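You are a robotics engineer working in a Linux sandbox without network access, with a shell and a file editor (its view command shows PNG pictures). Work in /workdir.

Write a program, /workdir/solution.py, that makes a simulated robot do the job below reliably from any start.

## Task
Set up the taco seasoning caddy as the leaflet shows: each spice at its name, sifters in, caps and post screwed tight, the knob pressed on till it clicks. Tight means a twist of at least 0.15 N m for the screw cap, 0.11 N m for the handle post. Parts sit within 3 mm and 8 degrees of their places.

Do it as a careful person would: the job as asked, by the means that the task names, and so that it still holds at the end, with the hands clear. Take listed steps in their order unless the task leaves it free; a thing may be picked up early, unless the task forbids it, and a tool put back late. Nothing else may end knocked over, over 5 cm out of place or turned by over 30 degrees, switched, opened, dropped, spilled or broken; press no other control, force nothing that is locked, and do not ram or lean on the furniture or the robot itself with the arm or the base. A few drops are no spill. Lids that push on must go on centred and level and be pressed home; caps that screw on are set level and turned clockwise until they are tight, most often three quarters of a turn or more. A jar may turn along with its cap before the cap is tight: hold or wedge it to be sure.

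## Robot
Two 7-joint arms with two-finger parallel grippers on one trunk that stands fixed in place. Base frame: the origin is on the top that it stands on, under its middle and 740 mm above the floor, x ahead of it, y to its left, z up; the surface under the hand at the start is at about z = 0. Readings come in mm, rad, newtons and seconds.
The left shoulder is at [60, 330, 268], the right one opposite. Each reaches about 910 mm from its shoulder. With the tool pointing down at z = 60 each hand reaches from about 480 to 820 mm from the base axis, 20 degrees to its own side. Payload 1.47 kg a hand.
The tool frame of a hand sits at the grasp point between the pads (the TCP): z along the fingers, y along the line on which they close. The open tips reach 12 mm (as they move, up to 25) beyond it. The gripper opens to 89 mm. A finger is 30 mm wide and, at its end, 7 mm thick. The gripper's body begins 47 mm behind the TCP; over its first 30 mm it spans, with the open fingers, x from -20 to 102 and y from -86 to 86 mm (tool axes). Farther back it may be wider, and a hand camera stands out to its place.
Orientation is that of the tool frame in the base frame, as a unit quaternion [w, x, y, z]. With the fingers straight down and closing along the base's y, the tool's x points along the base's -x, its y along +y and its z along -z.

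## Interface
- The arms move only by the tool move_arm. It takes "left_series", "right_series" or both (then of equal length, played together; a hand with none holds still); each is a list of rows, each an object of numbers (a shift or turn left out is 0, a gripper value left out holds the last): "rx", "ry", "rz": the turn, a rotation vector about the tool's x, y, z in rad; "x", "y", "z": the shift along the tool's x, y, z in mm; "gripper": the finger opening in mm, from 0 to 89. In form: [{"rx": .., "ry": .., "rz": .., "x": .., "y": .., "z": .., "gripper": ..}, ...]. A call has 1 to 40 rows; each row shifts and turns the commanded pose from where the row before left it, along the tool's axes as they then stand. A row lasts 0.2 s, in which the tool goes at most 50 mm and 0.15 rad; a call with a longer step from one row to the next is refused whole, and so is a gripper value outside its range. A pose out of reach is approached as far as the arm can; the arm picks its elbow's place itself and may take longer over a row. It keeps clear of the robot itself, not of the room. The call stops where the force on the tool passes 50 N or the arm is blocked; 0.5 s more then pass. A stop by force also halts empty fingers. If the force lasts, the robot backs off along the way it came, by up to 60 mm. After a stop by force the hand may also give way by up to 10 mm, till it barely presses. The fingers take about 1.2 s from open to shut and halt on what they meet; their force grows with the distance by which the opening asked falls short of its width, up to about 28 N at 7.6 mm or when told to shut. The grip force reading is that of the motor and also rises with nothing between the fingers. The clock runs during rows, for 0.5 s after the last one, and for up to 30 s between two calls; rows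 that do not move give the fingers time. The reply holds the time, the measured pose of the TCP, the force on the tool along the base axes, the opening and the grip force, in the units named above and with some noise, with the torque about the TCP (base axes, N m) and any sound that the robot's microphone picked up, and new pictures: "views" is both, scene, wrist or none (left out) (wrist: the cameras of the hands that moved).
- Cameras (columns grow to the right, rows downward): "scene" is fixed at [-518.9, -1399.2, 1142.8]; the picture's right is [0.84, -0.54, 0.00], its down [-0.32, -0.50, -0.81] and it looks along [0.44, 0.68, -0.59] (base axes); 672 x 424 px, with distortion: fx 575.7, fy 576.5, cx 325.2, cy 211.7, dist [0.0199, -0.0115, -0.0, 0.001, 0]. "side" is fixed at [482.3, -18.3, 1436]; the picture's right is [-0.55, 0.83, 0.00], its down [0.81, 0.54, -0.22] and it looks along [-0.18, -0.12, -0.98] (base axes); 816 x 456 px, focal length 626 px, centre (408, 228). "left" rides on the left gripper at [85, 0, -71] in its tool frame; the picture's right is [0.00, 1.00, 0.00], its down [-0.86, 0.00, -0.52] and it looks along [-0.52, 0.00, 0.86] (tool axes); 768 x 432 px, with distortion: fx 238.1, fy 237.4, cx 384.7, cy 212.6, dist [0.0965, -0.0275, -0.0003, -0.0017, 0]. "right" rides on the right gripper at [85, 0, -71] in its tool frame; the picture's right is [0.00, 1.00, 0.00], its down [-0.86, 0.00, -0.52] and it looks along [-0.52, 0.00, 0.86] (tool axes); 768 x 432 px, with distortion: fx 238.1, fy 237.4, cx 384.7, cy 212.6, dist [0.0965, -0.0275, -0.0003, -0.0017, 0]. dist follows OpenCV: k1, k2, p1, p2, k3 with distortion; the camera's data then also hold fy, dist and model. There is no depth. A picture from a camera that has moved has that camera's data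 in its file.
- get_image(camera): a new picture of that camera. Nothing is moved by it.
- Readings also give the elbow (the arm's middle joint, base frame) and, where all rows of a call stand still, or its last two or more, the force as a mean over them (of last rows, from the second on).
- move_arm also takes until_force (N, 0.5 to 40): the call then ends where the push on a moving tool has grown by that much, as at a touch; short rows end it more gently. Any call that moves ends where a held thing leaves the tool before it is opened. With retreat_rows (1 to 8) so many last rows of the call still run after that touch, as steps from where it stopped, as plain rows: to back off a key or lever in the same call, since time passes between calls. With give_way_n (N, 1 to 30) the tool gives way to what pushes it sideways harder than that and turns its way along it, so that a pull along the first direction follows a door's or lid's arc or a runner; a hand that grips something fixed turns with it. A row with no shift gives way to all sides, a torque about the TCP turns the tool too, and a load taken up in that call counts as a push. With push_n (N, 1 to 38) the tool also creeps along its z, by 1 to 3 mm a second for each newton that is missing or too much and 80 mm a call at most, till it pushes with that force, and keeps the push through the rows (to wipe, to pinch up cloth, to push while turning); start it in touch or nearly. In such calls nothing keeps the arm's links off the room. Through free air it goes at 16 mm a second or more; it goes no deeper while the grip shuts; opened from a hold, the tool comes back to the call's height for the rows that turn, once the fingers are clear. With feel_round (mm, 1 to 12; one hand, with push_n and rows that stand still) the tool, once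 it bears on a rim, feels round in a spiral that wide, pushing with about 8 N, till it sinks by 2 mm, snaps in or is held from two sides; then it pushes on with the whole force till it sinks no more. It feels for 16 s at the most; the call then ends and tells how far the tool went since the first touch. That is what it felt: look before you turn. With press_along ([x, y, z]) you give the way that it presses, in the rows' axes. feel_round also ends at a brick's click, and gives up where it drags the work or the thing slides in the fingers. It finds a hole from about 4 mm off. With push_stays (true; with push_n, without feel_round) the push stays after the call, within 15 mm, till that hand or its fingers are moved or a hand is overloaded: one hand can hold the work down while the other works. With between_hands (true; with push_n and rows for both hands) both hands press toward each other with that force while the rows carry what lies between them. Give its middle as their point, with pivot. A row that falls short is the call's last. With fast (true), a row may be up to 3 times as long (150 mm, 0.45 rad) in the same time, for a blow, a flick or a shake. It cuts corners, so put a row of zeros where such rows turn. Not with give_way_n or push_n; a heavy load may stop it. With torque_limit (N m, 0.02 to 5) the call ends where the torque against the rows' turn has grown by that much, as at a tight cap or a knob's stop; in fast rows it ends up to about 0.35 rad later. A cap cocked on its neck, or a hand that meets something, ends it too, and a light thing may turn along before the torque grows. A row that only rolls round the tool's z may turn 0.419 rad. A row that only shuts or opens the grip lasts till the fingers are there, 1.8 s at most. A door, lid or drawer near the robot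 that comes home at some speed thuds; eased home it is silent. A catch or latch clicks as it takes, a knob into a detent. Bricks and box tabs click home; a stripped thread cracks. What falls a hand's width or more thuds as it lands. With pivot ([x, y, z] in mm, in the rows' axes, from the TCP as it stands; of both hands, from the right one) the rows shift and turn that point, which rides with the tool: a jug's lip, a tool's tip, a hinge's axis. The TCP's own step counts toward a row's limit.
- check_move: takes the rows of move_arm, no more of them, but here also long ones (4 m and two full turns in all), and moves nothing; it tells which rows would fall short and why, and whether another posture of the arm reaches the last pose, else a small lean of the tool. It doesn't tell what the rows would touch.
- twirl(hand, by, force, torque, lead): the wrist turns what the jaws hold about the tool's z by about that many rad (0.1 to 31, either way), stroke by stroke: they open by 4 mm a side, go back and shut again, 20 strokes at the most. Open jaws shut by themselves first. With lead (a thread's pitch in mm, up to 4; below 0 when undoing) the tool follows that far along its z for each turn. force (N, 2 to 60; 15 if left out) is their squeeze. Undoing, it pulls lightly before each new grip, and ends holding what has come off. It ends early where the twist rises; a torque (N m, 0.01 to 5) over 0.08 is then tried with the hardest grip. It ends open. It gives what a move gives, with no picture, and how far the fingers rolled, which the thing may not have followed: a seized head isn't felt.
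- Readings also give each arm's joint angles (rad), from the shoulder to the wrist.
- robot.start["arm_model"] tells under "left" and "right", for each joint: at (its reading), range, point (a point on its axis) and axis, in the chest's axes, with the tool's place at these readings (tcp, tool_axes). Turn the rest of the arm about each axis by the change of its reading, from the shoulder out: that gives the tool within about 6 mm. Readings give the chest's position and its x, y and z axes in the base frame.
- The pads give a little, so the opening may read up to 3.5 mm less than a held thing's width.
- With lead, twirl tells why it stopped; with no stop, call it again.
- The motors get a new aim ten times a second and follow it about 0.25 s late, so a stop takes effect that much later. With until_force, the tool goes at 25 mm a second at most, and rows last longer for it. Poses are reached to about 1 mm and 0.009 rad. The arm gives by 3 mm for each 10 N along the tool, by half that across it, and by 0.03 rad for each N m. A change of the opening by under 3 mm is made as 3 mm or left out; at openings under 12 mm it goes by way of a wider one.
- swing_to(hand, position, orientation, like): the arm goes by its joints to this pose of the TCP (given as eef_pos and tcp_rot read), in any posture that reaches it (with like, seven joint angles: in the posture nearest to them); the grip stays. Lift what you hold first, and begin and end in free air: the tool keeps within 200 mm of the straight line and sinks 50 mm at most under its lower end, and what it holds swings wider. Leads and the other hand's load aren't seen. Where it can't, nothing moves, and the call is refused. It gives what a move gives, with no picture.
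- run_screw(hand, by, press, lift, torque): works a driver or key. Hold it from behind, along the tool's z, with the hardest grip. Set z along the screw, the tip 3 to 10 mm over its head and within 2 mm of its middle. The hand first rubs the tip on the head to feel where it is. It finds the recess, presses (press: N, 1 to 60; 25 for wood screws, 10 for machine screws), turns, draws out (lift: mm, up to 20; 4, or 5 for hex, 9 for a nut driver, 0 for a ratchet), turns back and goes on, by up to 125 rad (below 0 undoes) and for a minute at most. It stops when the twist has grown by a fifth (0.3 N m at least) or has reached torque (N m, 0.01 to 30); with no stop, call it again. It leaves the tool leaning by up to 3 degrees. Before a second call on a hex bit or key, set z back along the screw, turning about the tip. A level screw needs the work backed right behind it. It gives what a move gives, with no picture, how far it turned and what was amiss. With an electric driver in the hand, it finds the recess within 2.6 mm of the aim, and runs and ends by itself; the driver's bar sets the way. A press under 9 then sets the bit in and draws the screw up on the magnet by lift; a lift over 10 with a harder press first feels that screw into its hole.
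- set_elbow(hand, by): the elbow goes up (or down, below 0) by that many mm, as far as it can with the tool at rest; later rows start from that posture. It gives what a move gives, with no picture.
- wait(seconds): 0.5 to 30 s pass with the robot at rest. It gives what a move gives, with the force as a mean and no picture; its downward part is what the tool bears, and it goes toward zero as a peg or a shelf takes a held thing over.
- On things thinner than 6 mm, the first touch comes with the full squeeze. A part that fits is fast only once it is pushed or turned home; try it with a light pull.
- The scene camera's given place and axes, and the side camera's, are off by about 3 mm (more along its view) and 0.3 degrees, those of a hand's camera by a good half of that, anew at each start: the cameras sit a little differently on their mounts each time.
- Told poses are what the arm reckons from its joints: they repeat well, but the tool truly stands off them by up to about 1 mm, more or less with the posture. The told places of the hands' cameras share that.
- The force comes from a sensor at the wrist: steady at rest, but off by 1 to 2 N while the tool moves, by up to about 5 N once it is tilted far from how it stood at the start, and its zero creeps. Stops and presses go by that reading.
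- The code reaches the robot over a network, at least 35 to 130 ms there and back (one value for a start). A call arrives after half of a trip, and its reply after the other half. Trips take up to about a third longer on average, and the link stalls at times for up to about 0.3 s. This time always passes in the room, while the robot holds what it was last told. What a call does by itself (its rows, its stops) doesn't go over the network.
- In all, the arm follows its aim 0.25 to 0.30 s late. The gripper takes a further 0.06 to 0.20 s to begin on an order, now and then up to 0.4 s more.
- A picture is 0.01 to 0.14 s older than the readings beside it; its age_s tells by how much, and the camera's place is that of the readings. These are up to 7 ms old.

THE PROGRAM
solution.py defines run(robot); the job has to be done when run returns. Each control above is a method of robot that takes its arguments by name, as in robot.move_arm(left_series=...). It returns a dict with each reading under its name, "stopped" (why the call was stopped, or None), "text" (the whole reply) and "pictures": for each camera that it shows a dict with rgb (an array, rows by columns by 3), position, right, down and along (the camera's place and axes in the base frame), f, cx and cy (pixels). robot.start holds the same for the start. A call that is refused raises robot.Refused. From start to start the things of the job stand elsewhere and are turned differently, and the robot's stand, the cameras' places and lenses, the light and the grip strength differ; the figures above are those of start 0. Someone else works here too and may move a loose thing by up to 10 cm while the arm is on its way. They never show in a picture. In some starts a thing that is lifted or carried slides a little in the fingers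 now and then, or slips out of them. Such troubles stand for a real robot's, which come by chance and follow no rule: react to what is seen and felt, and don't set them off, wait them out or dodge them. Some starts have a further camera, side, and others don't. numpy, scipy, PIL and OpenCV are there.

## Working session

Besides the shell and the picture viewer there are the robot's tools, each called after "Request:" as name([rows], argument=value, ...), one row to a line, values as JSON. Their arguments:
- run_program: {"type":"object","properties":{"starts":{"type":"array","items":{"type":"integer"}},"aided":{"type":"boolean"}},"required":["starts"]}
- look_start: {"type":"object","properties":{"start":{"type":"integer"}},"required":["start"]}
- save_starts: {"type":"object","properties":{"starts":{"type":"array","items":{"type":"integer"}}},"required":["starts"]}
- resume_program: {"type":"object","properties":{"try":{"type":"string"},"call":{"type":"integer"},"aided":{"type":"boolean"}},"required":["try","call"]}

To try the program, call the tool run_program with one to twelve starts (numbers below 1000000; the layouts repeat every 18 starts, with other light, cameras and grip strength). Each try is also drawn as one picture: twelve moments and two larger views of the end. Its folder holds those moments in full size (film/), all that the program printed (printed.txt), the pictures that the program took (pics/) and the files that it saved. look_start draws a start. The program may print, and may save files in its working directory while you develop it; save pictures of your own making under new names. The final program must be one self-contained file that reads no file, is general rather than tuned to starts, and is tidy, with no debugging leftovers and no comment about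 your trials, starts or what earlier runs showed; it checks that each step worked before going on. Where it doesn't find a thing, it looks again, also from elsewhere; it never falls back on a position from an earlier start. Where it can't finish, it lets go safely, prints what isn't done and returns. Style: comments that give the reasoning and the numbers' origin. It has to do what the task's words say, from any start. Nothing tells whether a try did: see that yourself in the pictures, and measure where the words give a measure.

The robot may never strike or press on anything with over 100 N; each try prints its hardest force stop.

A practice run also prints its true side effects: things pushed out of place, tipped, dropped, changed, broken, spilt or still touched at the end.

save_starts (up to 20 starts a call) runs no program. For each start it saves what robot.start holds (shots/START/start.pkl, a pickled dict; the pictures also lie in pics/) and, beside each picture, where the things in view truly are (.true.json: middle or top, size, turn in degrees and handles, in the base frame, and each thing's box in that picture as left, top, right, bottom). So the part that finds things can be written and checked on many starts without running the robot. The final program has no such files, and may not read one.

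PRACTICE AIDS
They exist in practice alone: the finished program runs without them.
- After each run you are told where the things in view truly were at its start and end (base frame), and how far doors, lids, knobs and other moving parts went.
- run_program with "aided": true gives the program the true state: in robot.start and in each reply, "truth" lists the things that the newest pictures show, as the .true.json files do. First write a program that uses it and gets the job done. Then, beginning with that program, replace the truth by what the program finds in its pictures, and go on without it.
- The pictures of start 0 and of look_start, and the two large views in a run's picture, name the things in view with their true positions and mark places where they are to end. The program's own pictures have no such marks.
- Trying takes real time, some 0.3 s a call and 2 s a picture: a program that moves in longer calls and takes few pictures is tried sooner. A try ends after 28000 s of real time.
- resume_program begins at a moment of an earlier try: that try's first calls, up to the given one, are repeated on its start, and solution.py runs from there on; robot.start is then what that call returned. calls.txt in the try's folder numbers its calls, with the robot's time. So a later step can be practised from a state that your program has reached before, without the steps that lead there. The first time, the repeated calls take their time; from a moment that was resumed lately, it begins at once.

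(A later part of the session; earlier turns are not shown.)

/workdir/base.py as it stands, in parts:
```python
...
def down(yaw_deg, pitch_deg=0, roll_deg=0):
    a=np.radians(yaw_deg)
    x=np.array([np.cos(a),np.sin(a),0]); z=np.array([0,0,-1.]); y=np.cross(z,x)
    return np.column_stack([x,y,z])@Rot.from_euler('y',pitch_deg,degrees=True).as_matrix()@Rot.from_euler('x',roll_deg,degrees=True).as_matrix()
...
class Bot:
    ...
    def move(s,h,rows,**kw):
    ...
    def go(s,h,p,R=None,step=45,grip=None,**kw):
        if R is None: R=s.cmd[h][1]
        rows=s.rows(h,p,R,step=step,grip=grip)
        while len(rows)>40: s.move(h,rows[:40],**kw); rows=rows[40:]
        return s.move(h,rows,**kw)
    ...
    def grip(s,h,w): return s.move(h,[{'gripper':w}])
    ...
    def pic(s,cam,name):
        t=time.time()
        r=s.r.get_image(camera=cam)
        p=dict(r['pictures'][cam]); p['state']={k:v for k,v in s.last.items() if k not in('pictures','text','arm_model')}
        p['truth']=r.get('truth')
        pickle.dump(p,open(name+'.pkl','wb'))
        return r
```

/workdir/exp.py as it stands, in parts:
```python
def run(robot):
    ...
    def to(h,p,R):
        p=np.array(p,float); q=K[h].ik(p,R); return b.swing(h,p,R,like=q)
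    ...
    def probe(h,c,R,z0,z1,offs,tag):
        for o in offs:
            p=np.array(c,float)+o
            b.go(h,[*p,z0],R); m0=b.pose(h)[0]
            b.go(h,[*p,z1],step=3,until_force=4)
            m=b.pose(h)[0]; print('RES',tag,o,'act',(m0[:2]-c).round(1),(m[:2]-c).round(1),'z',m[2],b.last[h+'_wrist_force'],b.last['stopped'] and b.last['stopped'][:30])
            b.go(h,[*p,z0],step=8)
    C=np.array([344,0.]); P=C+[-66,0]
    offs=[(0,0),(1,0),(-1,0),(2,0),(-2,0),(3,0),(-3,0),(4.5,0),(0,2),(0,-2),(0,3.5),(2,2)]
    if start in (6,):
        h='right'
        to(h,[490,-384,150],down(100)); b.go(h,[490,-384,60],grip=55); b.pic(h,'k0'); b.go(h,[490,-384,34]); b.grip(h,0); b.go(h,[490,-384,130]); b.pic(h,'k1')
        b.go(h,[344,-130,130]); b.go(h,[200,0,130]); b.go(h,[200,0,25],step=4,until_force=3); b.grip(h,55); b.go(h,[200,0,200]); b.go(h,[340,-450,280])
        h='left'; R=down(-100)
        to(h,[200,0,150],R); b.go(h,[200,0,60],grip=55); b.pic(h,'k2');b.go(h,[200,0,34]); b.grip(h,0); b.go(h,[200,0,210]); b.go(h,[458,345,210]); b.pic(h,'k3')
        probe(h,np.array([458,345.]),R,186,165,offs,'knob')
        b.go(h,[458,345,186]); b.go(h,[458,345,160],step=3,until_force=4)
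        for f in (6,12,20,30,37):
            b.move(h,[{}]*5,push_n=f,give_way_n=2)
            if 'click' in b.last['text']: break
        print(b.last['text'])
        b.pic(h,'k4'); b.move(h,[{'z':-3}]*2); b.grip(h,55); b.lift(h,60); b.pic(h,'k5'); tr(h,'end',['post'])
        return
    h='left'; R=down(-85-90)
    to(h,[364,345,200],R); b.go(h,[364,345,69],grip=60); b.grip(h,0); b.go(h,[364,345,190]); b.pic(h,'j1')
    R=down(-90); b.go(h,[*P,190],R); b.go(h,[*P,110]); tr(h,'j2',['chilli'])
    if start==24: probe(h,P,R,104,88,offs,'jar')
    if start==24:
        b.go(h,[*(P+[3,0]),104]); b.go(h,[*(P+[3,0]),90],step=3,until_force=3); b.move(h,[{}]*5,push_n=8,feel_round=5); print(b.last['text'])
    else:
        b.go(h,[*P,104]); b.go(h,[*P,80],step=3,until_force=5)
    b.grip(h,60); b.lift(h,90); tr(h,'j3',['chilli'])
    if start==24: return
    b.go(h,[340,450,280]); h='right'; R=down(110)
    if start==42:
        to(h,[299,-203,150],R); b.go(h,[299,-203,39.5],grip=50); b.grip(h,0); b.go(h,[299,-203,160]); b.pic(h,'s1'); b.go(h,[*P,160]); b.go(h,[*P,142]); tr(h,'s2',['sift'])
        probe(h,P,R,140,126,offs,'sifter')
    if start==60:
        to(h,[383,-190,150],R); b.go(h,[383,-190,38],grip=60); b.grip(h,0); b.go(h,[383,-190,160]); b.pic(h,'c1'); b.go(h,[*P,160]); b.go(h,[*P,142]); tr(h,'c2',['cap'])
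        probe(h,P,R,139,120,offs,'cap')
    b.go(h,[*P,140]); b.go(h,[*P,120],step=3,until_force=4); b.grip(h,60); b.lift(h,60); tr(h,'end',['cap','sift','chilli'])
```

Request:
run_program(starts=[6,24,42,60], aided=true)

```text
start 6: the program ran to its end; ended at 111 s after 72 calls; force stops 1, the hardest at 50 N; side effects: none; picture: runs/011_start6/film.png
truly, at the start (base frame, mm): chilli shaker middle [364.0, 345.0, 48.0], turned -85.0 degrees; cumin shaker middle [178.0, 339.0, 41.0], turned -46.0 degrees; paprika shaker middle [282.0, 235.0, 48.0], turned 19.0 degrees; garlic shaker middle [166.0, 219.0, 41.0], turned 124.0 degrees; oregano shaker middle [450.0, 272.0, 48.0], turned 87.0 degrees; sifter insert middle [299.0, -203.0, 14.0], turned 50.0 degrees; sifter insert middle [175.0, -147.0, 7.0], turned 120.0 degrees; sifter insert middle [242.0, -289.0, 14.0], turned -4.0 degrees; sifter insert middle [300.0, -353.0, 14.0], turned 89.0 degrees; sifter insert middle [174.0, -228.0, 7.0], turned -26.0 degrees; screw cap middle [383.0, -190.0, 19.0], turned -90.0 degrees; screw cap middle [383.0, -265.0, 19.0], turned -90.0 degrees; screw cap middle [407.0, -398.0, 15.0], turned 24.0 degrees; screw cap middle [448.0, -190.0, 19.0], turned -90.0 degrees; screw cap middle [474.0, -297.0, 19.0], turned -44.0 degrees; handle post middle [458.0, 345.0, 76.0], turned -93.0 degrees
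truly, at the end (base frame, mm): chilli shaker middle [364.0, 345.0, 48.0], turned -85.0 degrees; cumin shaker middle [178.0, 339.0, 41.0], turned -46.0 degrees; paprika shaker middle [282.0, 235.0, 48.0], turned 19.0 degrees; garlic shaker middle [166.0, 219.0, 41.0], turned 124.0 degrees; oregano shaker middle [450.0, 272.0, 48.0], turned 87.0 degrees; sifter insert middle [299.0, -203.0, 14.0], turned 50.0 degrees; sifter insert middle [175.0, -147.0, 7.0], turned 120.0 degrees; sifter insert middle [242.0, -289.0, 14.0], turned -4.0 degrees; sifter insert middle [300.0, -353.0, 14.0], turned 89.0 degrees; sifter insert middle [174.0, -228.0, 7.0], turned -26.0 degrees; screw cap middle [383.0, -190.0, 19.0], turned -90.0 degrees; screw cap middle [383.0, -265.0, 19.0], turned -90.0 degrees; screw cap middle [407.0, -398.0, 15.0], turned 24.0 degrees; screw cap middle [448.0, -190.0, 19.0], turned -90.0 degrees; screw cap middle [474.0, -297.0, 19.0], turned -44.0 degrees; handle post middle [458.0, 346.0, 76.0], turned -93.0 degrees

start 24: the program ran to its end; ended at 65 s after 52 calls; force stops 0; side effects: none; picture: runs/011_start24/film.png
truly, at the start (base frame, mm): chilli shaker middle [364.0, 345.0, 48.0], turned -85.0 degrees; cumin shaker middle [178.0, 339.0, 41.0], turned -46.0 degrees; paprika shaker middle [282.0, 235.0, 48.0], turned 19.0 degrees; garlic shaker middle [166.0, 219.0, 41.0], turned 124.0 degrees; oregano shaker middle [450.0, 272.0, 48.0], turned 87.0 degrees; sifter insert middle [299.0, -203.0, 14.0], turned 50.0 degrees; sifter insert middle [175.0, -147.0, 7.0], turned 120.0 degrees; sifter insert middle [242.0, -289.0, 14.0], turned -4.0 degrees; sifter insert middle [300.0, -353.0, 14.0], turned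 89.0 degrees; sifter insert middle [174.0, -228.0, 7.0], turned -26.0 degrees; screw cap middle [383.0, -190.0, 19.0], turned -90.0 degrees; screw cap middle [383.0, -265.0, 19.0], turned -90.0 degrees; screw cap middle [408.0, -397.0, 15.0], turned 24.0 degrees; screw cap middle [448.0, -190.0, 19.0], turned -90.0 degrees; screw cap middle [474.0, -297.0, 19.0], turned -44.0 degrees; handle post middle [458.0, 345.0, 76.0], turned -93.0 degrees
truly, at the end (base frame, mm): chilli shaker middle [279.0, 1.0, 63.0], turned 0.0 degrees; cumin shaker middle [178.0, 339.0, 41.0], turned -46.0 degrees; paprika shaker middle [282.0, 235.0, 48.0], turned 19.0 degrees; garlic shaker middle [166.0, 219.0, 41.0], turned 124.0 degrees; oregano shaker middle [450.0, 272.0, 48.0], turned 87.0 degrees; sifter insert middle [299.0, -203.0, 14.0], turned 50.0 degrees; sifter insert middle [175.0, -147.0, 7.0], turned 120.0 degrees; sifter insert middle [242.0, -289.0, 14.0], turned -4.0 degrees; sifter insert middle [300.0, -353.0, 14.0], turned 89.0 degrees; sifter insert middle [174.0, -228.0, 7.0], turned -26.0 degrees; screw cap middle [383.0, -190.0, 19.0], turned -90.0 degrees; screw cap middle [383.0, -265.0, 19.0], turned -90.0 degrees; screw cap middle [408.0, -397.0, 15.0], turned 24.0 degrees; screw cap middle [448.0, -190.0, 19.0], turned -90.0 degrees; screw cap middle [474.0, -297.0, 19.0], turned -44.0 degrees; handle post middle [458.0, 345.0, 76.0], turned -93.0 degrees

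start 42: the program ran to its end; ended at 82 s after 65 calls; force stops 0; side effects: none; picture: runs/011_start42/film.png
truly, at the start (base frame, mm): chilli shaker middle [364.0, 345.0, 48.0], turned -85.0 degrees; cumin shaker middle [178.0, 339.0, 41.0], turned -46.0 degrees; paprika shaker middle [282.0, 235.0, 48.0], turned 19.0 degrees; garlic shaker middle [166.0, 219.0, 41.0], turned 124.0 degrees; oregano shaker middle [450.0, 272.0, 48.0], turned 87.0 degrees; sifter insert middle [299.0, -203.0, 14.0], turned 50.0 degrees; sifter insert middle [175.0, -147.0, 7.0], turned 120.0 degrees; sifter insert middle [242.0, -289.0, 14.0], turned -4.0 degrees; sifter insert middle [300.0, -353.0, 14.0], turned 89.0 degrees; sifter insert middle [174.0, -228.0, 7.0], turned -26.0 degrees; screw cap middle [383.0, -190.0, 19.0], turned -90.0 degrees; screw cap middle [383.0, -265.0, 19.0], turned -90.0 degrees; screw cap middle [408.0, -397.0, 15.0], turned 24.0 degrees; screw cap middle [448.0, -190.0, 19.0], turned -90.0 degrees; screw cap middle [474.0, -297.0, 19.0], turned -44.0 degrees; handle post middle [458.0, 345.0, 76.0], turned -93.0 degrees
truly, at the end (base frame, mm): chilli shaker middle [291.0, 301.0, 48.0], turned -84.0 degrees; cumin shaker middle [178.0, 339.0, 41.0], turned -46.0 degrees; paprika shaker middle [282.0, 235.0, 48.0], turned 19.0 degrees; garlic shaker middle [166.0, 219.0, 41.0], turned 124.0 degrees; oregano shaker middle [450.0, 272.0, 48.0], turned 87.0 degrees; sifter insert middle [278.0, 0.0, 29.0], turned 46.0 degrees; sifter insert middle [175.0, -147.0, 7.0], turned 120.0 degrees; sifter insert middle [242.0, -289.0, 14.0], turned -4.0 degrees; sifter insert middle [300.0, -353.0, 14.0], turned 89.0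 degrees; sifter insert middle [174.0, -228.0, 7.0], turned -26.0 degrees; screw cap middle [383.0, -190.0, 19.0], turned -90.0 degrees; screw cap middle [383.0, -265.0, 19.0], turned -90.0 degrees; screw cap middle [408.0, -397.0, 15.0], turned 24.0 degrees; screw cap middle [448.0, -190.0, 19.0], turned -90.0 degrees; screw cap middle [474.0, -297.0, 19.0], turned -44.0 degrees; handle post middle [458.0, 345.0, 76.0], turned -93.0 degrees

start 60: the program ran to its end; ended at 89 s after 65 calls; force stops 0; side effects: none; picture: runs/011_start60/film.png
truly, at the start (base frame, mm): chilli shaker middle [364.0, 345.0, 48.0], turned -85.0 degrees; cumin shaker middle [178.0, 339.0, 41.0], turned -46.0 degrees; paprika shaker middle [282.0, 235.0, 48.0], turned 19.0 degrees; garlic shaker middle [166.0, 219.0, 41.0], turned 124.0 degrees; oregano shaker middle [450.0, 272.0, 48.0], turned 87.0 degrees; sifter insert middle [299.0, -203.0, 14.0], turned 50.0 degrees; sifter insert middle [175.0, -147.0, 7.0], turned 120.0 degrees; sifter insert middle [242.0, -289.0, 14.0], turned -4.0 degrees; sifter insert middle [300.0, -353.0, 14.0], turned 89.0 degrees; sifter insert middle [174.0, -228.0, 7.0], turned -26.0 degrees; screw cap middle [383.0, -190.0, 19.0], turned -90.0 degrees; screw cap middle [383.0, -265.0, 19.0], turned -90.0 degrees; screw cap middle [408.0, -397.0, 15.0], turned 24.0 degrees; screw cap middle [448.0, -190.0, 19.0], turned -90.0 degrees; screw cap middle [474.0, -297.0, 19.0], turned -44.0 degrees; handle post middle [458.0, 345.0, 76.0], turned -93.0 degrees
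truly, at the end (base frame, mm): chilli shaker middle [278.0, 0.0, 63.0], turned 1.0 degrees; cumin shaker middle [178.0, 339.0, 41.0], turned -46.0 degrees; paprika shaker middle [282.0, 235.0, 48.0], turned 19.0 degrees; garlic shaker middle [166.0, 219.0, 41.0], turned 124.0 degrees; oregano shaker middle [450.0, 272.0, 48.0], turned 87.0 degrees; sifter insert middle [299.0, -203.0, 14.0], turned 50.0 degrees; sifter insert middle [175.0, -147.0, 7.0], turned 120.0 degrees; sifter insert middle [242.0, -289.0, 14.0], turned -4.0 degrees; sifter insert middle [300.0, -353.0, 14.0], turned 89.0 degrees; sifter insert middle [174.0, -228.0, 7.0], turned -26.0 degrees; screw cap middle [278.0, 0.0, 107.0], turned -89.0 degrees; screw cap middle [383.0, -265.0, 19.0], turned -90.0 degrees; screw cap middle [408.0, -397.0, 15.0], turned 24.0 degrees; screw cap middle [448.0, -190.0, 19.0], turned -90.0 degrees; screw cap middle [474.0, -297.0, 19.0], turned -44.0 degrees; handle post middle [458.0, 345.0, 76.0], turned -93.0 degrees
```

```bash
cd /workdir; for s in 6 24 60; do grep -E "RES|TRUTH" runs/011_start$s/log.txt | cut -c1-170; done; sed -n '5,22p' runs/011_start6/log.txt | cut -c1-250; grep -A30 "RES knob (2, 2)" runs/011_start6/log.txt | cut -c1-250|grep -v "^right_\|^left_\|^chest"; grep -A12 "RES jar (2, 2)" runs/011_start24/log.txt | cut -c1-330 | grep "^\["; sed -n 3,6p runs/011_start42/log.txt | cut -c1-250
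```

```text
RES knob (0, 0) act [ 2.  -0.7] [ 2.1 -1.1] z 167.9 [0.2, 0.2, 0.9] stopped in row 7 (left hand): 
RES knob (1, 0) act [ 3.2 -0.5] [ 3.5 -0.2] z 168.0 [0.0, 0.1, 0.5] stopped in row 7 (left hand): 
RES knob (-1, 0) act [ 1.5 -0.1] [ 1.7 -0.3] z 167.9 [-0.1, 0.1, 0.7] stopped in row 7 (left hand): 
RES knob (2, 0) act [ 4.8 -1. ] [ 4.3 -1. ] z 167.8 [-0.1, 0.3, 0.3] stopped in row 7 (left hand): 
RES knob (-2, 0) act [ 0.4 -0.5] [ 0.5 -0.3] z 167.9 [-0.1, 0.2, 0.7] stopped in row 7 (left hand): 
RES knob (3, 0) act [ 5.4 -0.9] [ 5.7 -0.9] z 167.8 [-0.2, 0.3, 0.8] stopped in row 7 (left hand): 
RES knob (-3, 0) act [-0.4 -0.8] [-0.4 -0.5] z 167.7 [0.3, 0.1, 0.6] stopped in row 7 (left hand): 
RES knob (4.5, 0) act [ 7.2 -0.8] [ 7.6 -0.3] z 167.9 [0.0, 0.1, 0.7] stopped in row 7 (left hand): 
RES knob (0, 2) act [2.4 1.3] [3.1 1.6] z 167.8 [0.0, 0.4, 0.5] stopped in row 7 (left hand): 
RES knob (0, -2) act [ 1.9 -2.4] [ 3.3 -2.3] z 167.8 [-0.1, 0.2, 0.5] stopped in row 7 (left hand): 
RES knob (0, 3.5) act [1.9 2.8] [2.6 3.2] z 167.9 [0.0, 0.1, 0.7] stopped in row 7 (left hand): 
RES knob (2, 2) act [4.2 1.6] [4.7 2.2] z 167.8 [0.4, 0.2, 0.7] stopped in row 7 (left hand): 
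   TRUTH [('handle post', [459.0, 343.0, 76.0], -93.0, 1, [7.0, 145.0])]
   TRUTH [('chilli shaker', [278.0, 0.0, 88.0], 0.0, 0, [47.0, 129.0])]
RES jar (0, 0) act [ 0.4 -0.6] [ 0.4 -0.1] z 86.9 [0.7, -0.1, -0.5] None
RES jar (1, 0) act [ 1.5 -0.5] [ 1.4 -0.2] z 86.7 [0.0, -0.3, -0.6] None
RES jar (-1, 0) act [-0.4 -0.3] [ 0.5 -0. ] z 86.9 [2.8, -0.4, 0.3] None
RES jar (2, 0) act [2.9 0.6] [ 2.2 -0.4] z 88.4 [-0.6, 0.1, -0.9] stopped in row 6 (left hand): 
RES jar (-2, 0) act [-1.8  0.2] [-0.4 -0. ] z 96.8 [2.7, 0.0, -0.5] stopped in row 5 (left hand): 
RES jar (3, 0) act [3.1 0.2] [ 2.5 -0.5] z 97.7 [-0.7, 0.1, 0.1] stopped in row 5 (left hand): 
RES jar (-3, 0) act [-2.4  0.4] [-1.1 -0.4] z 98.5 [2.7, 0.2, 0.1] stopped in row 5 (left hand): 
RES jar (4.5, 0) act [5.  0.5] [ 5.6 -0.6] z 100.4 [-0.5, 0.3, 0.7] stopped in row 4 (left hand): 
RES jar (0, 2) act [0.5 1.6] [0.7 0.8] z 88.3 [0.3, -2.8, 0.7] None
RES jar (0, -2) act [ 0.1 -2.4] [ 0.4 -1.3] z 97.9 [-0.3, 0.4, -0.1] stopped in row 4 (left hand): 
RES jar (0, 3.5) act [0.8 3.2] [0.8 3.1] z 99.7 [-0.3, -1.1, 0.3] stopped in row 4 (left hand): 
RES jar (2, 2) act [2.  1.6] [2.2 1.3] z 97.5 [-1.2, -1.3, 0.1] stopped in row 5 (left hand): 
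   TRUTH [('chilli shaker', [279.0, 1.0, 63.0], 0.0, 0, [22.0, 104.0])]
   TRUTH [('chilli shaker', [278.0, 0.0, 89.0], 0.0, 0, [47.0, 130.0])]
   TRUTH [('chilli shaker', [278.0, 0.0, 63.0], 0.0, 0, [22.0, 104.0])]
   TRUTH [('screw cap', [279.0, -1.0, 122.0], -90.0, 0, [110.0, 134.0])]
RES cap (0, 0) act [-0.3 -0.2] [0.5 0.4] z 126.6 [0.0, 0.0, 0.6] stopped in row 7 (right hand):
RES cap (1, 0) act [1.3 0. ] [1.4 0.8] z 126.7 [0.2, -0.1, 0.5] stopped in row 7 (right hand):
RES cap (-1, 0) act [-0.4  0.6] [-0.8  0.3] z 127.0 [1.0, -0.3, 0.6] stopped in row 7 (right hand):
RES cap (2, 0) act [1.5 0.5] [1.5 0.3] z 126.8 [0.1, -0.1, 0.4] stopped in row 7 (right hand):
RES cap (-2, 0) act [-0.9  0.3] [-1.4  0.3] z 127.3 [2.0, 0.4, -0.3] stopped in row 7 (right hand):
RES cap (3, 0) act [2.2 0.1] [2.9 0.6] z 126.7 [-0.8, -0.1, 0.4] stopped in row 7 (right hand):
RES cap (-3, 0) act [-1.3  0.5] [-2.   1.2] z 127.3 [2.3, 1.0, -0.4] stopped in row 7 (right hand):
RES cap (4.5, 0) act [ 2.6 -0.2] [ 3.3 -0.3] z 139.1 [-2.6, 0.5, -1.3] stopped in row 2 (right hand):
RES cap (0, 2) act [0.1 1.7] [-0.4  1.9] z 127.0 [0.2, -0.3, 0.4] stopped in row 7 (right hand):
RES cap (0, -2) act [ 0.6 -1. ] [ 0.2 -2. ] z 126.5 [0.2, 1.0, 0.2] stopped in row 7 (right hand):
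RES cap (0, 3.5) act [-0.1  2.6] [0.1 3.6] z 127.2 [0.1, -0.5, 0.2] stopped in row 7 (right hand):
RES cap (2, 2) act [1.7 2.5] [1.9 2.6] z 139.2 [-0.1, 0.2, -0.7] stopped in row 3 (right hand):
   TRUTH [('chilli shaker', [278.0, 0.0, 63.0], 1.0, 0, [22.0, 104.0]), ('screw cap', [278.0, 0.0, 107.0], -89.0, 0, [96.0, 119.0])]
[1.0s] t=10.0 right n=1  pos=[489.5, -384.2, 34.4] yaw=100.0 e=[-0.5 -0.2  0.4] [-0.2 -0.  -0. ] F=[-0.1, 0.1, 0.3] T=[-0.01, -0.03, 0.01] w=54.7 gf=0.1 
[3.8s] t=11.4 right n=1  pos=[489.2, -384.3, 34.6] yaw=100.0 e=[-0.8 -0.3  0.6] [-0.2  0.1 -0. ] F=[-0.8, -0.1, 1.7] T=[-0.05, 0.02, 0.01] w=37.7 gf=27.5 
[5.3s] t=13.5 right n=3  pos=[490.4, -384.4, 129.2] yaw=100.0 e=[ 0.4 -0.4 -0.8] [-0.2  0.1 -0. ] F=[-0.5, -0.2, -0.5] T=[0.03, -0.08, 0.0] w=37.2 gf=28.0 
[4.0s] t=15.9 right n=7  pos=[344.1, -128.9, 129.4] yaw=100.0 e=[ 0.1  1.1 -0.6] [ 0.  -0.2 -0. ] F=[0.1, -0.1, -0.3] T=[0.01, 0.01, 0.0] w=37.2 gf=27.9 
[3.2s] t=17.7 right n=5  pos=[199.8, 0.6, 129.4] yaw=100.0 e=[-0.2  0.6 -0.6] [ 0.  -0.2 -0. ] F=[0.2, -0.3, -0.2] T=[0.04, 0.03, 0.0] w=37.2 gf=27.8 
[10.6s] t=23.5 right n=27 {'until_force': 3} pos=[200.4, 0.2, 38.4] yaw=99.9 e=[ 0.4  0.2 13.4] [ 0.  -0.2 -0.1] F=[0.0, -1.0, 1.4] T=[0.02, -0.02, -0.02] w=37.2 gf=28.0 ["stopped in row 26 (right hand): the force on the tool changed by as much as wa
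[3.0s] t=24.9 right n=1  pos=[198.5, -0.5, 37.0] yaw=100.0 e=[-1.5 -0.5 -1.4] [-0.1  0.1 -0. ] F=[-2.8, -0.5, -1.5] T=[0.07, 0.1, -0.03] w=54.5 gf=0.0 
[1.5s] t=26.3 right n=4  pos=[200.1, 0.5, 200.4] yaw=100.0 e=[0.1 0.5 0.4] [ 0.3 -0.2 -0. ] F=[-0.2, -0.1, -0.4] T=[0.01, -0.04, 0.0] w=54.7 gf=0.0 
[3.2s] t=30.0 right n=11  pos=[340.5, -449.4, 280.7] yaw=100.0 e=[0.5 0.6 0.7] [ 0.  0. -0.] F=[-0.3, 0.0, 0.0] T=[-0.01, -0.04, -0.01] w=54.7 gf=0.1 
[3.5s] t=33.5 left swing q=[1.122, -0.267, 0.049, 2.557, 0.016, 0.848, -0.588] pos=[199.8, 0.1, 150.2] yaw=-100.0 e=[-0.2  0.1  0.2] [-0.  -0.2  0. ] F=[-0.1, -0.3, 0.2] T=[0.05, -0.01, 0.0] w=88.8 gf=0.0 
[0.9s] t=34.5 left n=2  pos=[199.9, 0.4, 59.7] yaw=-100.1 e=[-0.1  0.4 -0.3] [ 0.2 -0.  -0.1] F=[-0.4, 0.2, 0.1] T=[-0.01, -0.05, 0.0] w=54.7 gf=0.0 
[0.9s] t=35.4 left n=1  pos=[204.7, -1.0, 40.9] yaw=-99.5 e=[ 4.7 -1.   6.9] [-0.2 -1.   0.5] F=[6.3, 4.5, 14.7] T=[0.25, -0.55, 0.05] w=57.5 gf=5.6 
[2.6s] t=36.8 left n=1  pos=[206.1, -5.2, 48.0] yaw=-99.3 e=[ 6.1 -5.2 14. ] [-0.3 -1.9  0.7] F=[0.1, 0.2, 2.5] T=[0.06, -0.02, 0.01] w=0.0 gf=22.2 ['stops so far: 1, the hardest at 50 N', 'stopped in row 1 (left hand): the force on the tool passed i
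[2.6s] t=38.2 left n=4  pos=[201.1, 1.1, 207.1] yaw=-99.5 e=[ 1.1  1.1 -2.9] [-0.4  0.1 -0.2] F=[0.4, 0.3, 0.0] T=[-0.03, 0.05, 0.0] w=0.0 gf=22.7 ['stops so far: 1, the hardest at 50 N']
[3.9s] t=41.7 left n=10  pos=[459.5, 343.8, 205.4] yaw=-99.7 e=[ 1.5 -1.2 -4.6] [-0.4  0.3 -0.3] F=[-0.2, 0.3, 0.1] T=[-0.04, -0.04, 0.0] w=0.0 gf=22.5 ['stops so far: 1, the hardest at 50 N']
[1.1s] t=42.6 left n=1  pos=[460.0, 344.3, 181.0] yaw=-100.0 e=[ 2.  -0.7 -5. ] [-0.5  0.2  0. ] F=[0.1, 0.0, 0.2] T=[0.0, 0.02, -0.01] w=0.0 gf=22.4 ['stops so far: 1, the hardest at 50 N']
[3.1s] t=44.6 left n=7 {'until_force': 4} pos=[460.1, 343.9, 167.9] yaw=-100.0 e=[ 2.1 -1.1  2.9] [-0.5  0.2  0. ] F=[0.2, 0.2, 0.9] T=[-0.02, 0.06, 0.0] w=0.0 gf=22.5 ['stops so far: 1, the hardest at 50 N', "stopped in row 7 (left hand): the force 
RES knob (0, 0) act [ 2.  -0.7] [ 2.1 -1.1] z 167.9 [0.2, 0.2, 0.9] stopped in row 7 (left hand): 
RES knob (2, 2) act [4.2 1.6] [4.7 2.2] z 167.8 [0.4, 0.2, 0.7] stopped in row 7 (left hand): 
[1.5s] t=94.6 left n=3  pos=[462.2, 346.6, 186.5] yaw=-100.0 e=[ 2.2 -0.4  0.5] [-0.5  0.   0. ] F=[0.2, 0.2, 0.0] T=[-0.02, 0.05, 0.0] w=0.0 gf=23.2 ['stops so far: 1, the hardest at 50 N']
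[1.1s] t=95.4 left n=1  pos=[460.7, 344.5, 186.2] yaw=-100.0 e=[ 2.7 -0.5  0.2] [-0.5  0.2  0. ] F=[0.2, 0.0, 0.0] T=[0.01, 0.04, 0.0] w=0.0 gf=22.3 ['stops so far: 1, the hardest at 50 N']
[3.2s] t=97.7 left n=9 {'until_force': 4} pos=[460.7, 344.3, 167.9] yaw=-100.0 e=[ 2.7 -0.7  7.9] [-0.5  0.2  0. ] F=[0.0, 0.2, 0.3] T=[-0.02, 0.02, 0.0] w=0.0 gf=22.9 ['stops so far: 1, the hardest at 50 N', "stopped in row 9 (left hand): the force 
[3.2s] t=99.4 left n=5 {'push_n': 6, 'give_way_n': 2} pos=[461.2, 344.6, 167.9] yaw=-100.0 e=[ 3.2 -0.4  0. ] [-0.5  0.   0. ] F=[-0.2, 0.0, 5.8] T=[0.01, 0.08, 0.0] w=0.0 gf=22.9 ['stops so far: 1, the hardest at 50 N']
[2.8s] t=101.0 left n=5 {'push_n': 12, 'give_way_n': 2} pos=[463.2, 344.3, 167.9] yaw=-100.0 e=[ 2.  -0.3  0. ] [-0.1 -0.2  0. ] F=[-0.4, 0.0, 10.9] T=[-0.02, 0.12, 0.01] w=0.0 gf=23.0 ['stops so far: 1, the hardest at 50 N']
[3.0s] t=102.6 left n=5 {'push_n': 20, 'give_way_n': 2} pos=[464.5, 344.1, 167.8] yaw=-100.0 e=[ 1.3 -0.2 -0.1] [-0.  -0.3  0. ] F=[-0.8, -0.3, 19.8] T=[-0.02, 0.14, 0.02] w=0.0 gf=22.8 ['stops so far: 1, the hardest at 50 N']
[2.8s] t=104.3 left n=5 {'push_n': 30, 'give_way_n': 2} pos=[468.3, 344.1, 168.0] yaw=-100.0 e=[3.8 0.  0.2] [-0.1 -0.6  0. ] F=[-0.6, -0.2, 31.0] T=[-0.04, 0.17, 0.01] w=0.0 gf=22.6 ['stops so far: 1, the hardest at 50 N']
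[2.6s] t=105.9 left n=5 {'push_n': 37, 'give_way_n': 2} pos=[470.2, 344.1, 167.9] yaw=-100.0 e=[ 1.9  0.  -0.1] [-0.1  0.1 -0. ] F=[-0.6, 1.0, 37.2] T=[-0.04, 0.12, -0.02] w=0.0 gf=22.6 ['stops so far: 1, the hardest at 50 N']
t: 105.9
left joints allow a turn about the tool's z of: [2.094, -4.712]
[1.1s] t=57.5 left n=1  pos=[280.6, 2.2, 104.3] yaw=-89.7 e=[0.6 0.2 0.3] [-0.2 -0.2  0.3] F=[0.0, 0.0, -0.7] T=[-0.01, -0.01, -0.01] w=42.1 gf=27.4 
[1.4s] t=58.4 left n=1  pos=[281.6, -0.0, 103.9] yaw=-89.8 e=[ 0.6  0.  -0.1] [-0.1 -0.1  0.2] F=[-0.3, 0.0, -0.6] T=[-0.01, -0.04, 0.0] w=42.1 gf=27.3 
[1.9s] t=59.7 left n=5 {'until_force': 3} pos=[281.3, -0.8, 99.0] yaw=-89.7 e=[ 0.3 -0.8  9. ] [-0.1 -0.1  0.3] F=[-0.4, 0.3, 0.2] T=[-0.05, 0.03, 0.0] w=42.1 gf=27.8 ["stopped in row 4 (left hand): the force on the tool changed by as much as was asked; the commanded pose now lies on the row's line, as far along as the tool got"
[5.4s] t=62.6 left n=5 {'push_n': 8, 'feel_round': 5} pos=[279.3, 0.4, 84.5] yaw=-89.8 e=[ -1.7   0.4 -14.5] [0.1 0.2 0.2] F=[0.0, -0.2, 0.8] T=[-0.02, 0.04, 0.0] w=42.1 gf=27.2 ['the left tool went since the first touch: [-1.1, 1.3, -13.5]', 'stopped in row 5 (left hand): it sank and bears again, or is held from two sides; the 
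[3.1s] t=7.6 left swing q=[0.066, -0.555, -0.106, 2.628, -0.068, 1.066, -3.046] pos=[364.1, 345.3, 200.0] yaw=-175.0 e=[0.1 0.3 0. ] [ 0.2 -0.1  0. ] F=[0.0, -0.3, -0.1] T=[0.04, 0.01, 0.0] w=88.9 gf=0.0 
[2.1s] t=8.8 left n=3  pos=[363.9, 345.6, 69.6] yaw=-175.0 e=[-0.1  0.6  0.6] [0.2 0.1 0. ] F=[0.0, -0.2, -0.2] T=[0.05, 0.0, -0.01] w=60.1 gf=0.1 
[1.9s] t=10.3 left n=1  pos=[363.6, 345.8, 69.2] yaw=-175.0 e=[-0.4  0.8  0.2] [0.2 0.  0. ] F=[0.1, -0.4, -0.3] T=[0.06, 0.02, -0.01] w=0.0 gf=20.6 
[1.9s] t=11.5 left n=3  pos=[363.9, 345.5, 190.0] yaw=-175.0 e=[-0.1  0.5  0. ] [ 0.2 -0.2  0. ] F=[0.2, -0.1, -0.1] T=[0.0, 0.03, -0.01] w=0.0 gf=20.6 
```

```bash
cd /workdir
python3 - <<'EOF'
s=open('/workdir/exp.py').read()
s=s.replace("b.go(h,[200,0,130]); b.go(h,[200,0,25],step=4,until_force=3); b.grip(h,55); b.go(h,[200,0,200])","b.go(h,[185,0,130],down(10)); b.go(h,[185,0,60]);b.go(h,[185,0,25],step=4,until_force=3); b.grip(h,55); b.go(h,[185,0,200])")
s=s.replace("h='left'; R=down(-100)\n        to(h,[200,0,150],R); b.go(h,[200,0,60],grip=55); b.pic(h,'k2');b.go(h,[200,0,34]); b.grip(h,0); b.go(h,[200,0,210]); b.go(h,[458,345,210])",
 "h='left'; R=down(0)\n        to(h,[185,0,150],R); b.go(h,[185,0,60],grip=55); b.pic(h,'k2');b.go(h,[185,0,32]); b.grip(h,0); b.go(h,[185,0,210]); R=down(-100); b.go(h,[458,345,210],R)")
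s=s.replace("probe(h,np.array([458,345.]),R,186,165,offs,'knob')","probe(h,np.array([458,345.]),R,183,160,offs[:9],'knob')")
s=s.replace("b.move(h,[{}]*5,push_n=f,give_way_n=2)","b.move(h,[{}]*5,push_n=f)")
s=s.replace("if start in (6,)","if start in (6,24)").replace("if start==42","if start in (60,78)").replace("if start==60:","if start==600:")
open('/workdir/exp.py','w').write(s)
EOF
cat kin.py base.py exp.py > solution.py
```

```text
(no output)
```

Request:
run_program(starts=[6,24,60], aided=true)

```text
start 6: the program ran to its end; ended at 95 s after 64 calls; force stops 0; side effects: none; picture: runs/012_start6/film.png
truly, at the start (base frame, mm): chilli shaker middle [364.0, 345.0, 48.0], turned -85.0 degrees; cumin shaker middle [178.0, 339.0, 41.0], turned -46.0 degrees; paprika shaker middle [282.0, 235.0, 48.0], turned 19.0 degrees; garlic shaker middle [166.0, 219.0, 41.0], turned 124.0 degrees; oregano shaker middle [450.0, 272.0, 48.0], turned 87.0 degrees; sifter insert middle [299.0, -203.0, 14.0], turned 50.0 degrees; sifter insert middle [175.0, -147.0, 7.0], turned 120.0 degrees; sifter insert middle [242.0, -289.0, 14.0], turned -4.0 degrees; sifter insert middle [300.0, -353.0, 14.0], turned 89.0 degrees; sifter insert middle [174.0, -228.0, 7.0], turned -26.0 degrees; screw cap middle [383.0, -190.0, 19.0], turned -90.0 degrees; screw cap middle [383.0, -265.0, 19.0], turned -90.0 degrees; screw cap middle [407.0, -398.0, 15.0], turned 24.0 degrees; screw cap middle [448.0, -190.0, 19.0], turned -90.0 degrees; screw cap middle [474.0, -297.0, 19.0], turned -44.0 degrees; handle post middle [458.0, 345.0, 76.0], turned -93.0 degrees
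truly, at the end (base frame, mm): chilli shaker middle [364.0, 345.0, 48.0], turned -85.0 degrees; cumin shaker middle [178.0, 339.0, 41.0], turned -46.0 degrees; paprika shaker middle [282.0, 235.0, 48.0], turned 18.0 degrees; garlic shaker middle [166.0, 219.0, 41.0], turned 124.0 degrees; oregano shaker middle [450.0, 272.0, 48.0], turned 87.0 degrees; sifter insert middle [299.0, -203.0, 14.0], turned 50.0 degrees; sifter insert middle [175.0, -147.0, 7.0], turned 120.0 degrees; sifter insert middle [242.0, -289.0, 14.0], turned -4.0 degrees; sifter insert middle [299.0, -353.0, 14.0], turned 89.0 degrees; sifter insert middle [174.0, -228.0, 7.0], turned -26.0 degrees; screw cap middle [383.0, -190.0, 19.0], turned -90.0 degrees; screw cap middle [383.0, -265.0, 19.0], turned -90.0 degrees; screw cap middle [407.0, -398.0, 15.0], turned 24.0 degrees; screw cap middle [448.0, -190.0, 19.0], turned -90.0 degrees; screw cap middle [474.0, -297.0, 19.0], turned -44.0 degrees; handle post middle [459.0, 345.0, 76.0], turned -90.0 degrees

start 24: the program ran to its end; ended at 82 s after 64 calls; force stops 0; side effects: none; picture: runs/012_start24/film.png
truly, at the start (base frame, mm): chilli shaker middle [364.0, 345.0, 48.0], turned -85.0 degrees; cumin shaker middle [178.0, 339.0, 41.0], turned -46.0 degrees; paprika shaker middle [282.0, 235.0, 48.0], turned 19.0 degrees; garlic shaker middle [166.0, 219.0, 41.0], turned 124.0 degrees; oregano shaker middle [450.0, 272.0, 48.0], turned 87.0 degrees; sifter insert middle [299.0, -203.0, 14.0], turned 50.0 degrees; sifter insert middle [175.0, -147.0, 7.0], turned 120.0 degrees; sifter insert middle [242.0, -289.0, 14.0], turned -4.0 degrees; sifter insert middle [300.0, -353.0, 14.0], turned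 89.0 degrees; sifter insert middle [174.0, -228.0, 7.0], turned -26.0 degrees; screw cap middle [383.0, -190.0, 19.0], turned -90.0 degrees; screw cap middle [383.0, -265.0, 19.0], turned -90.0 degrees; screw cap middle [408.0, -397.0, 15.0], turned 24.0 degrees; screw cap middle [448.0, -190.0, 19.0], turned -90.0 degrees; screw cap middle [474.0, -297.0, 19.0], turned -44.0 degrees; handle post middle [458.0, 345.0, 76.0], turned -93.0 degrees
truly, at the end (base frame, mm): chilli shaker middle [364.0, 345.0, 48.0], turned -85.0 degrees; cumin shaker middle [178.0, 339.0, 41.0], turned -46.0 degrees; paprika shaker middle [282.0, 235.0, 48.0], turned 19.0 degrees; garlic shaker middle [166.0, 219.0, 41.0], turned 124.0 degrees; oregano shaker middle [450.0, 271.0, 48.0], turned 87.0 degrees; sifter insert middle [299.0, -203.0, 14.0], turned 50.0 degrees; sifter insert middle [175.0, -147.0, 7.0], turned 120.0 degrees; sifter insert middle [242.0, -289.0, 14.0], turned -4.0 degrees; sifter insert middle [300.0, -353.0, 14.0], turned 89.0 degrees; sifter insert middle [174.0, -228.0, 7.0], turned -26.0 degrees; screw cap middle [383.0, -190.0, 19.0], turned -90.0 degrees; screw cap middle [383.0, -265.0, 19.0], turned -90.0 degrees; screw cap middle [408.0, -397.0, 15.0], turned 24.0 degrees; screw cap middle [448.0, -190.0, 19.0], turned -90.0 degrees; screw cap middle [474.0, -297.0, 19.0], turned -44.0 degrees; handle post middle [465.0, 362.0, 76.0], turned -93.0 degrees

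start 60: the program ran to its end; ended at 84 s after 65 calls; force stops 0; side effects: none; picture: runs/012_start60/film.png
truly, at the start (base frame, mm): chilli shaker middle [364.0, 345.0, 48.0], turned -85.0 degrees; cumin shaker middle [178.0, 339.0, 41.0], turned -46.0 degrees; paprika shaker middle [282.0, 235.0, 48.0], turned 19.0 degrees; garlic shaker middle [166.0, 219.0, 41.0], turned 124.0 degrees; oregano shaker middle [450.0, 272.0, 48.0], turned 87.0 degrees; sifter insert middle [299.0, -203.0, 14.0], turned 50.0 degrees; sifter insert middle [175.0, -147.0, 7.0], turned 120.0 degrees; sifter insert middle [242.0, -289.0, 14.0], turned -4.0 degrees; sifter insert middle [300.0, -353.0, 14.0], turned 89.0 degrees; sifter insert middle [174.0, -228.0, 7.0], turned -26.0 degrees; screw cap middle [383.0, -190.0, 19.0], turned -90.0 degrees; screw cap middle [383.0, -265.0, 19.0], turned -90.0 degrees; screw cap middle [408.0, -397.0, 15.0], turned 24.0 degrees; screw cap middle [448.0, -190.0, 19.0], turned -90.0 degrees; screw cap middle [474.0, -297.0, 19.0], turned -44.0 degrees; handle post middle [458.0, 345.0, 76.0], turned -93.0 degrees
truly, at the end (base frame, mm): chilli shaker middle [279.0, 0.0, 63.0], turned 0.0 degrees; cumin shaker middle [178.0, 339.0, 41.0], turned -46.0 degrees; paprika shaker middle [282.0, 235.0, 48.0], turned 19.0 degrees; garlic shaker middle [166.0, 219.0, 41.0], turned 124.0 degrees; oregano shaker middle [450.0, 272.0, 48.0], turned 87.0 degrees; sifter insert middle [278.0, 0.0, 107.0], turned 50.0 degrees; sifter insert middle [175.0, -147.0, 7.0], turned 120.0 degrees; sifter insert middle [242.0, -289.0, 14.0], turned -4.0 degrees; sifter insert middle [300.0, -353.0, 14.0], turned 89.0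 degrees; sifter insert middle [174.0, -228.0, 7.0], turned -26.0 degrees; screw cap middle [383.0, -190.0, 19.0], turned -90.0 degrees; screw cap middle [383.0, -265.0, 19.0], turned -90.0 degrees; screw cap middle [408.0, -397.0, 15.0], turned 24.0 degrees; screw cap middle [448.0, -190.0, 19.0], turned -90.0 degrees; screw cap middle [474.0, -297.0, 19.0], turned -44.0 degrees; handle post middle [458.0, 345.0, 76.0], turned -93.0 degrees
```

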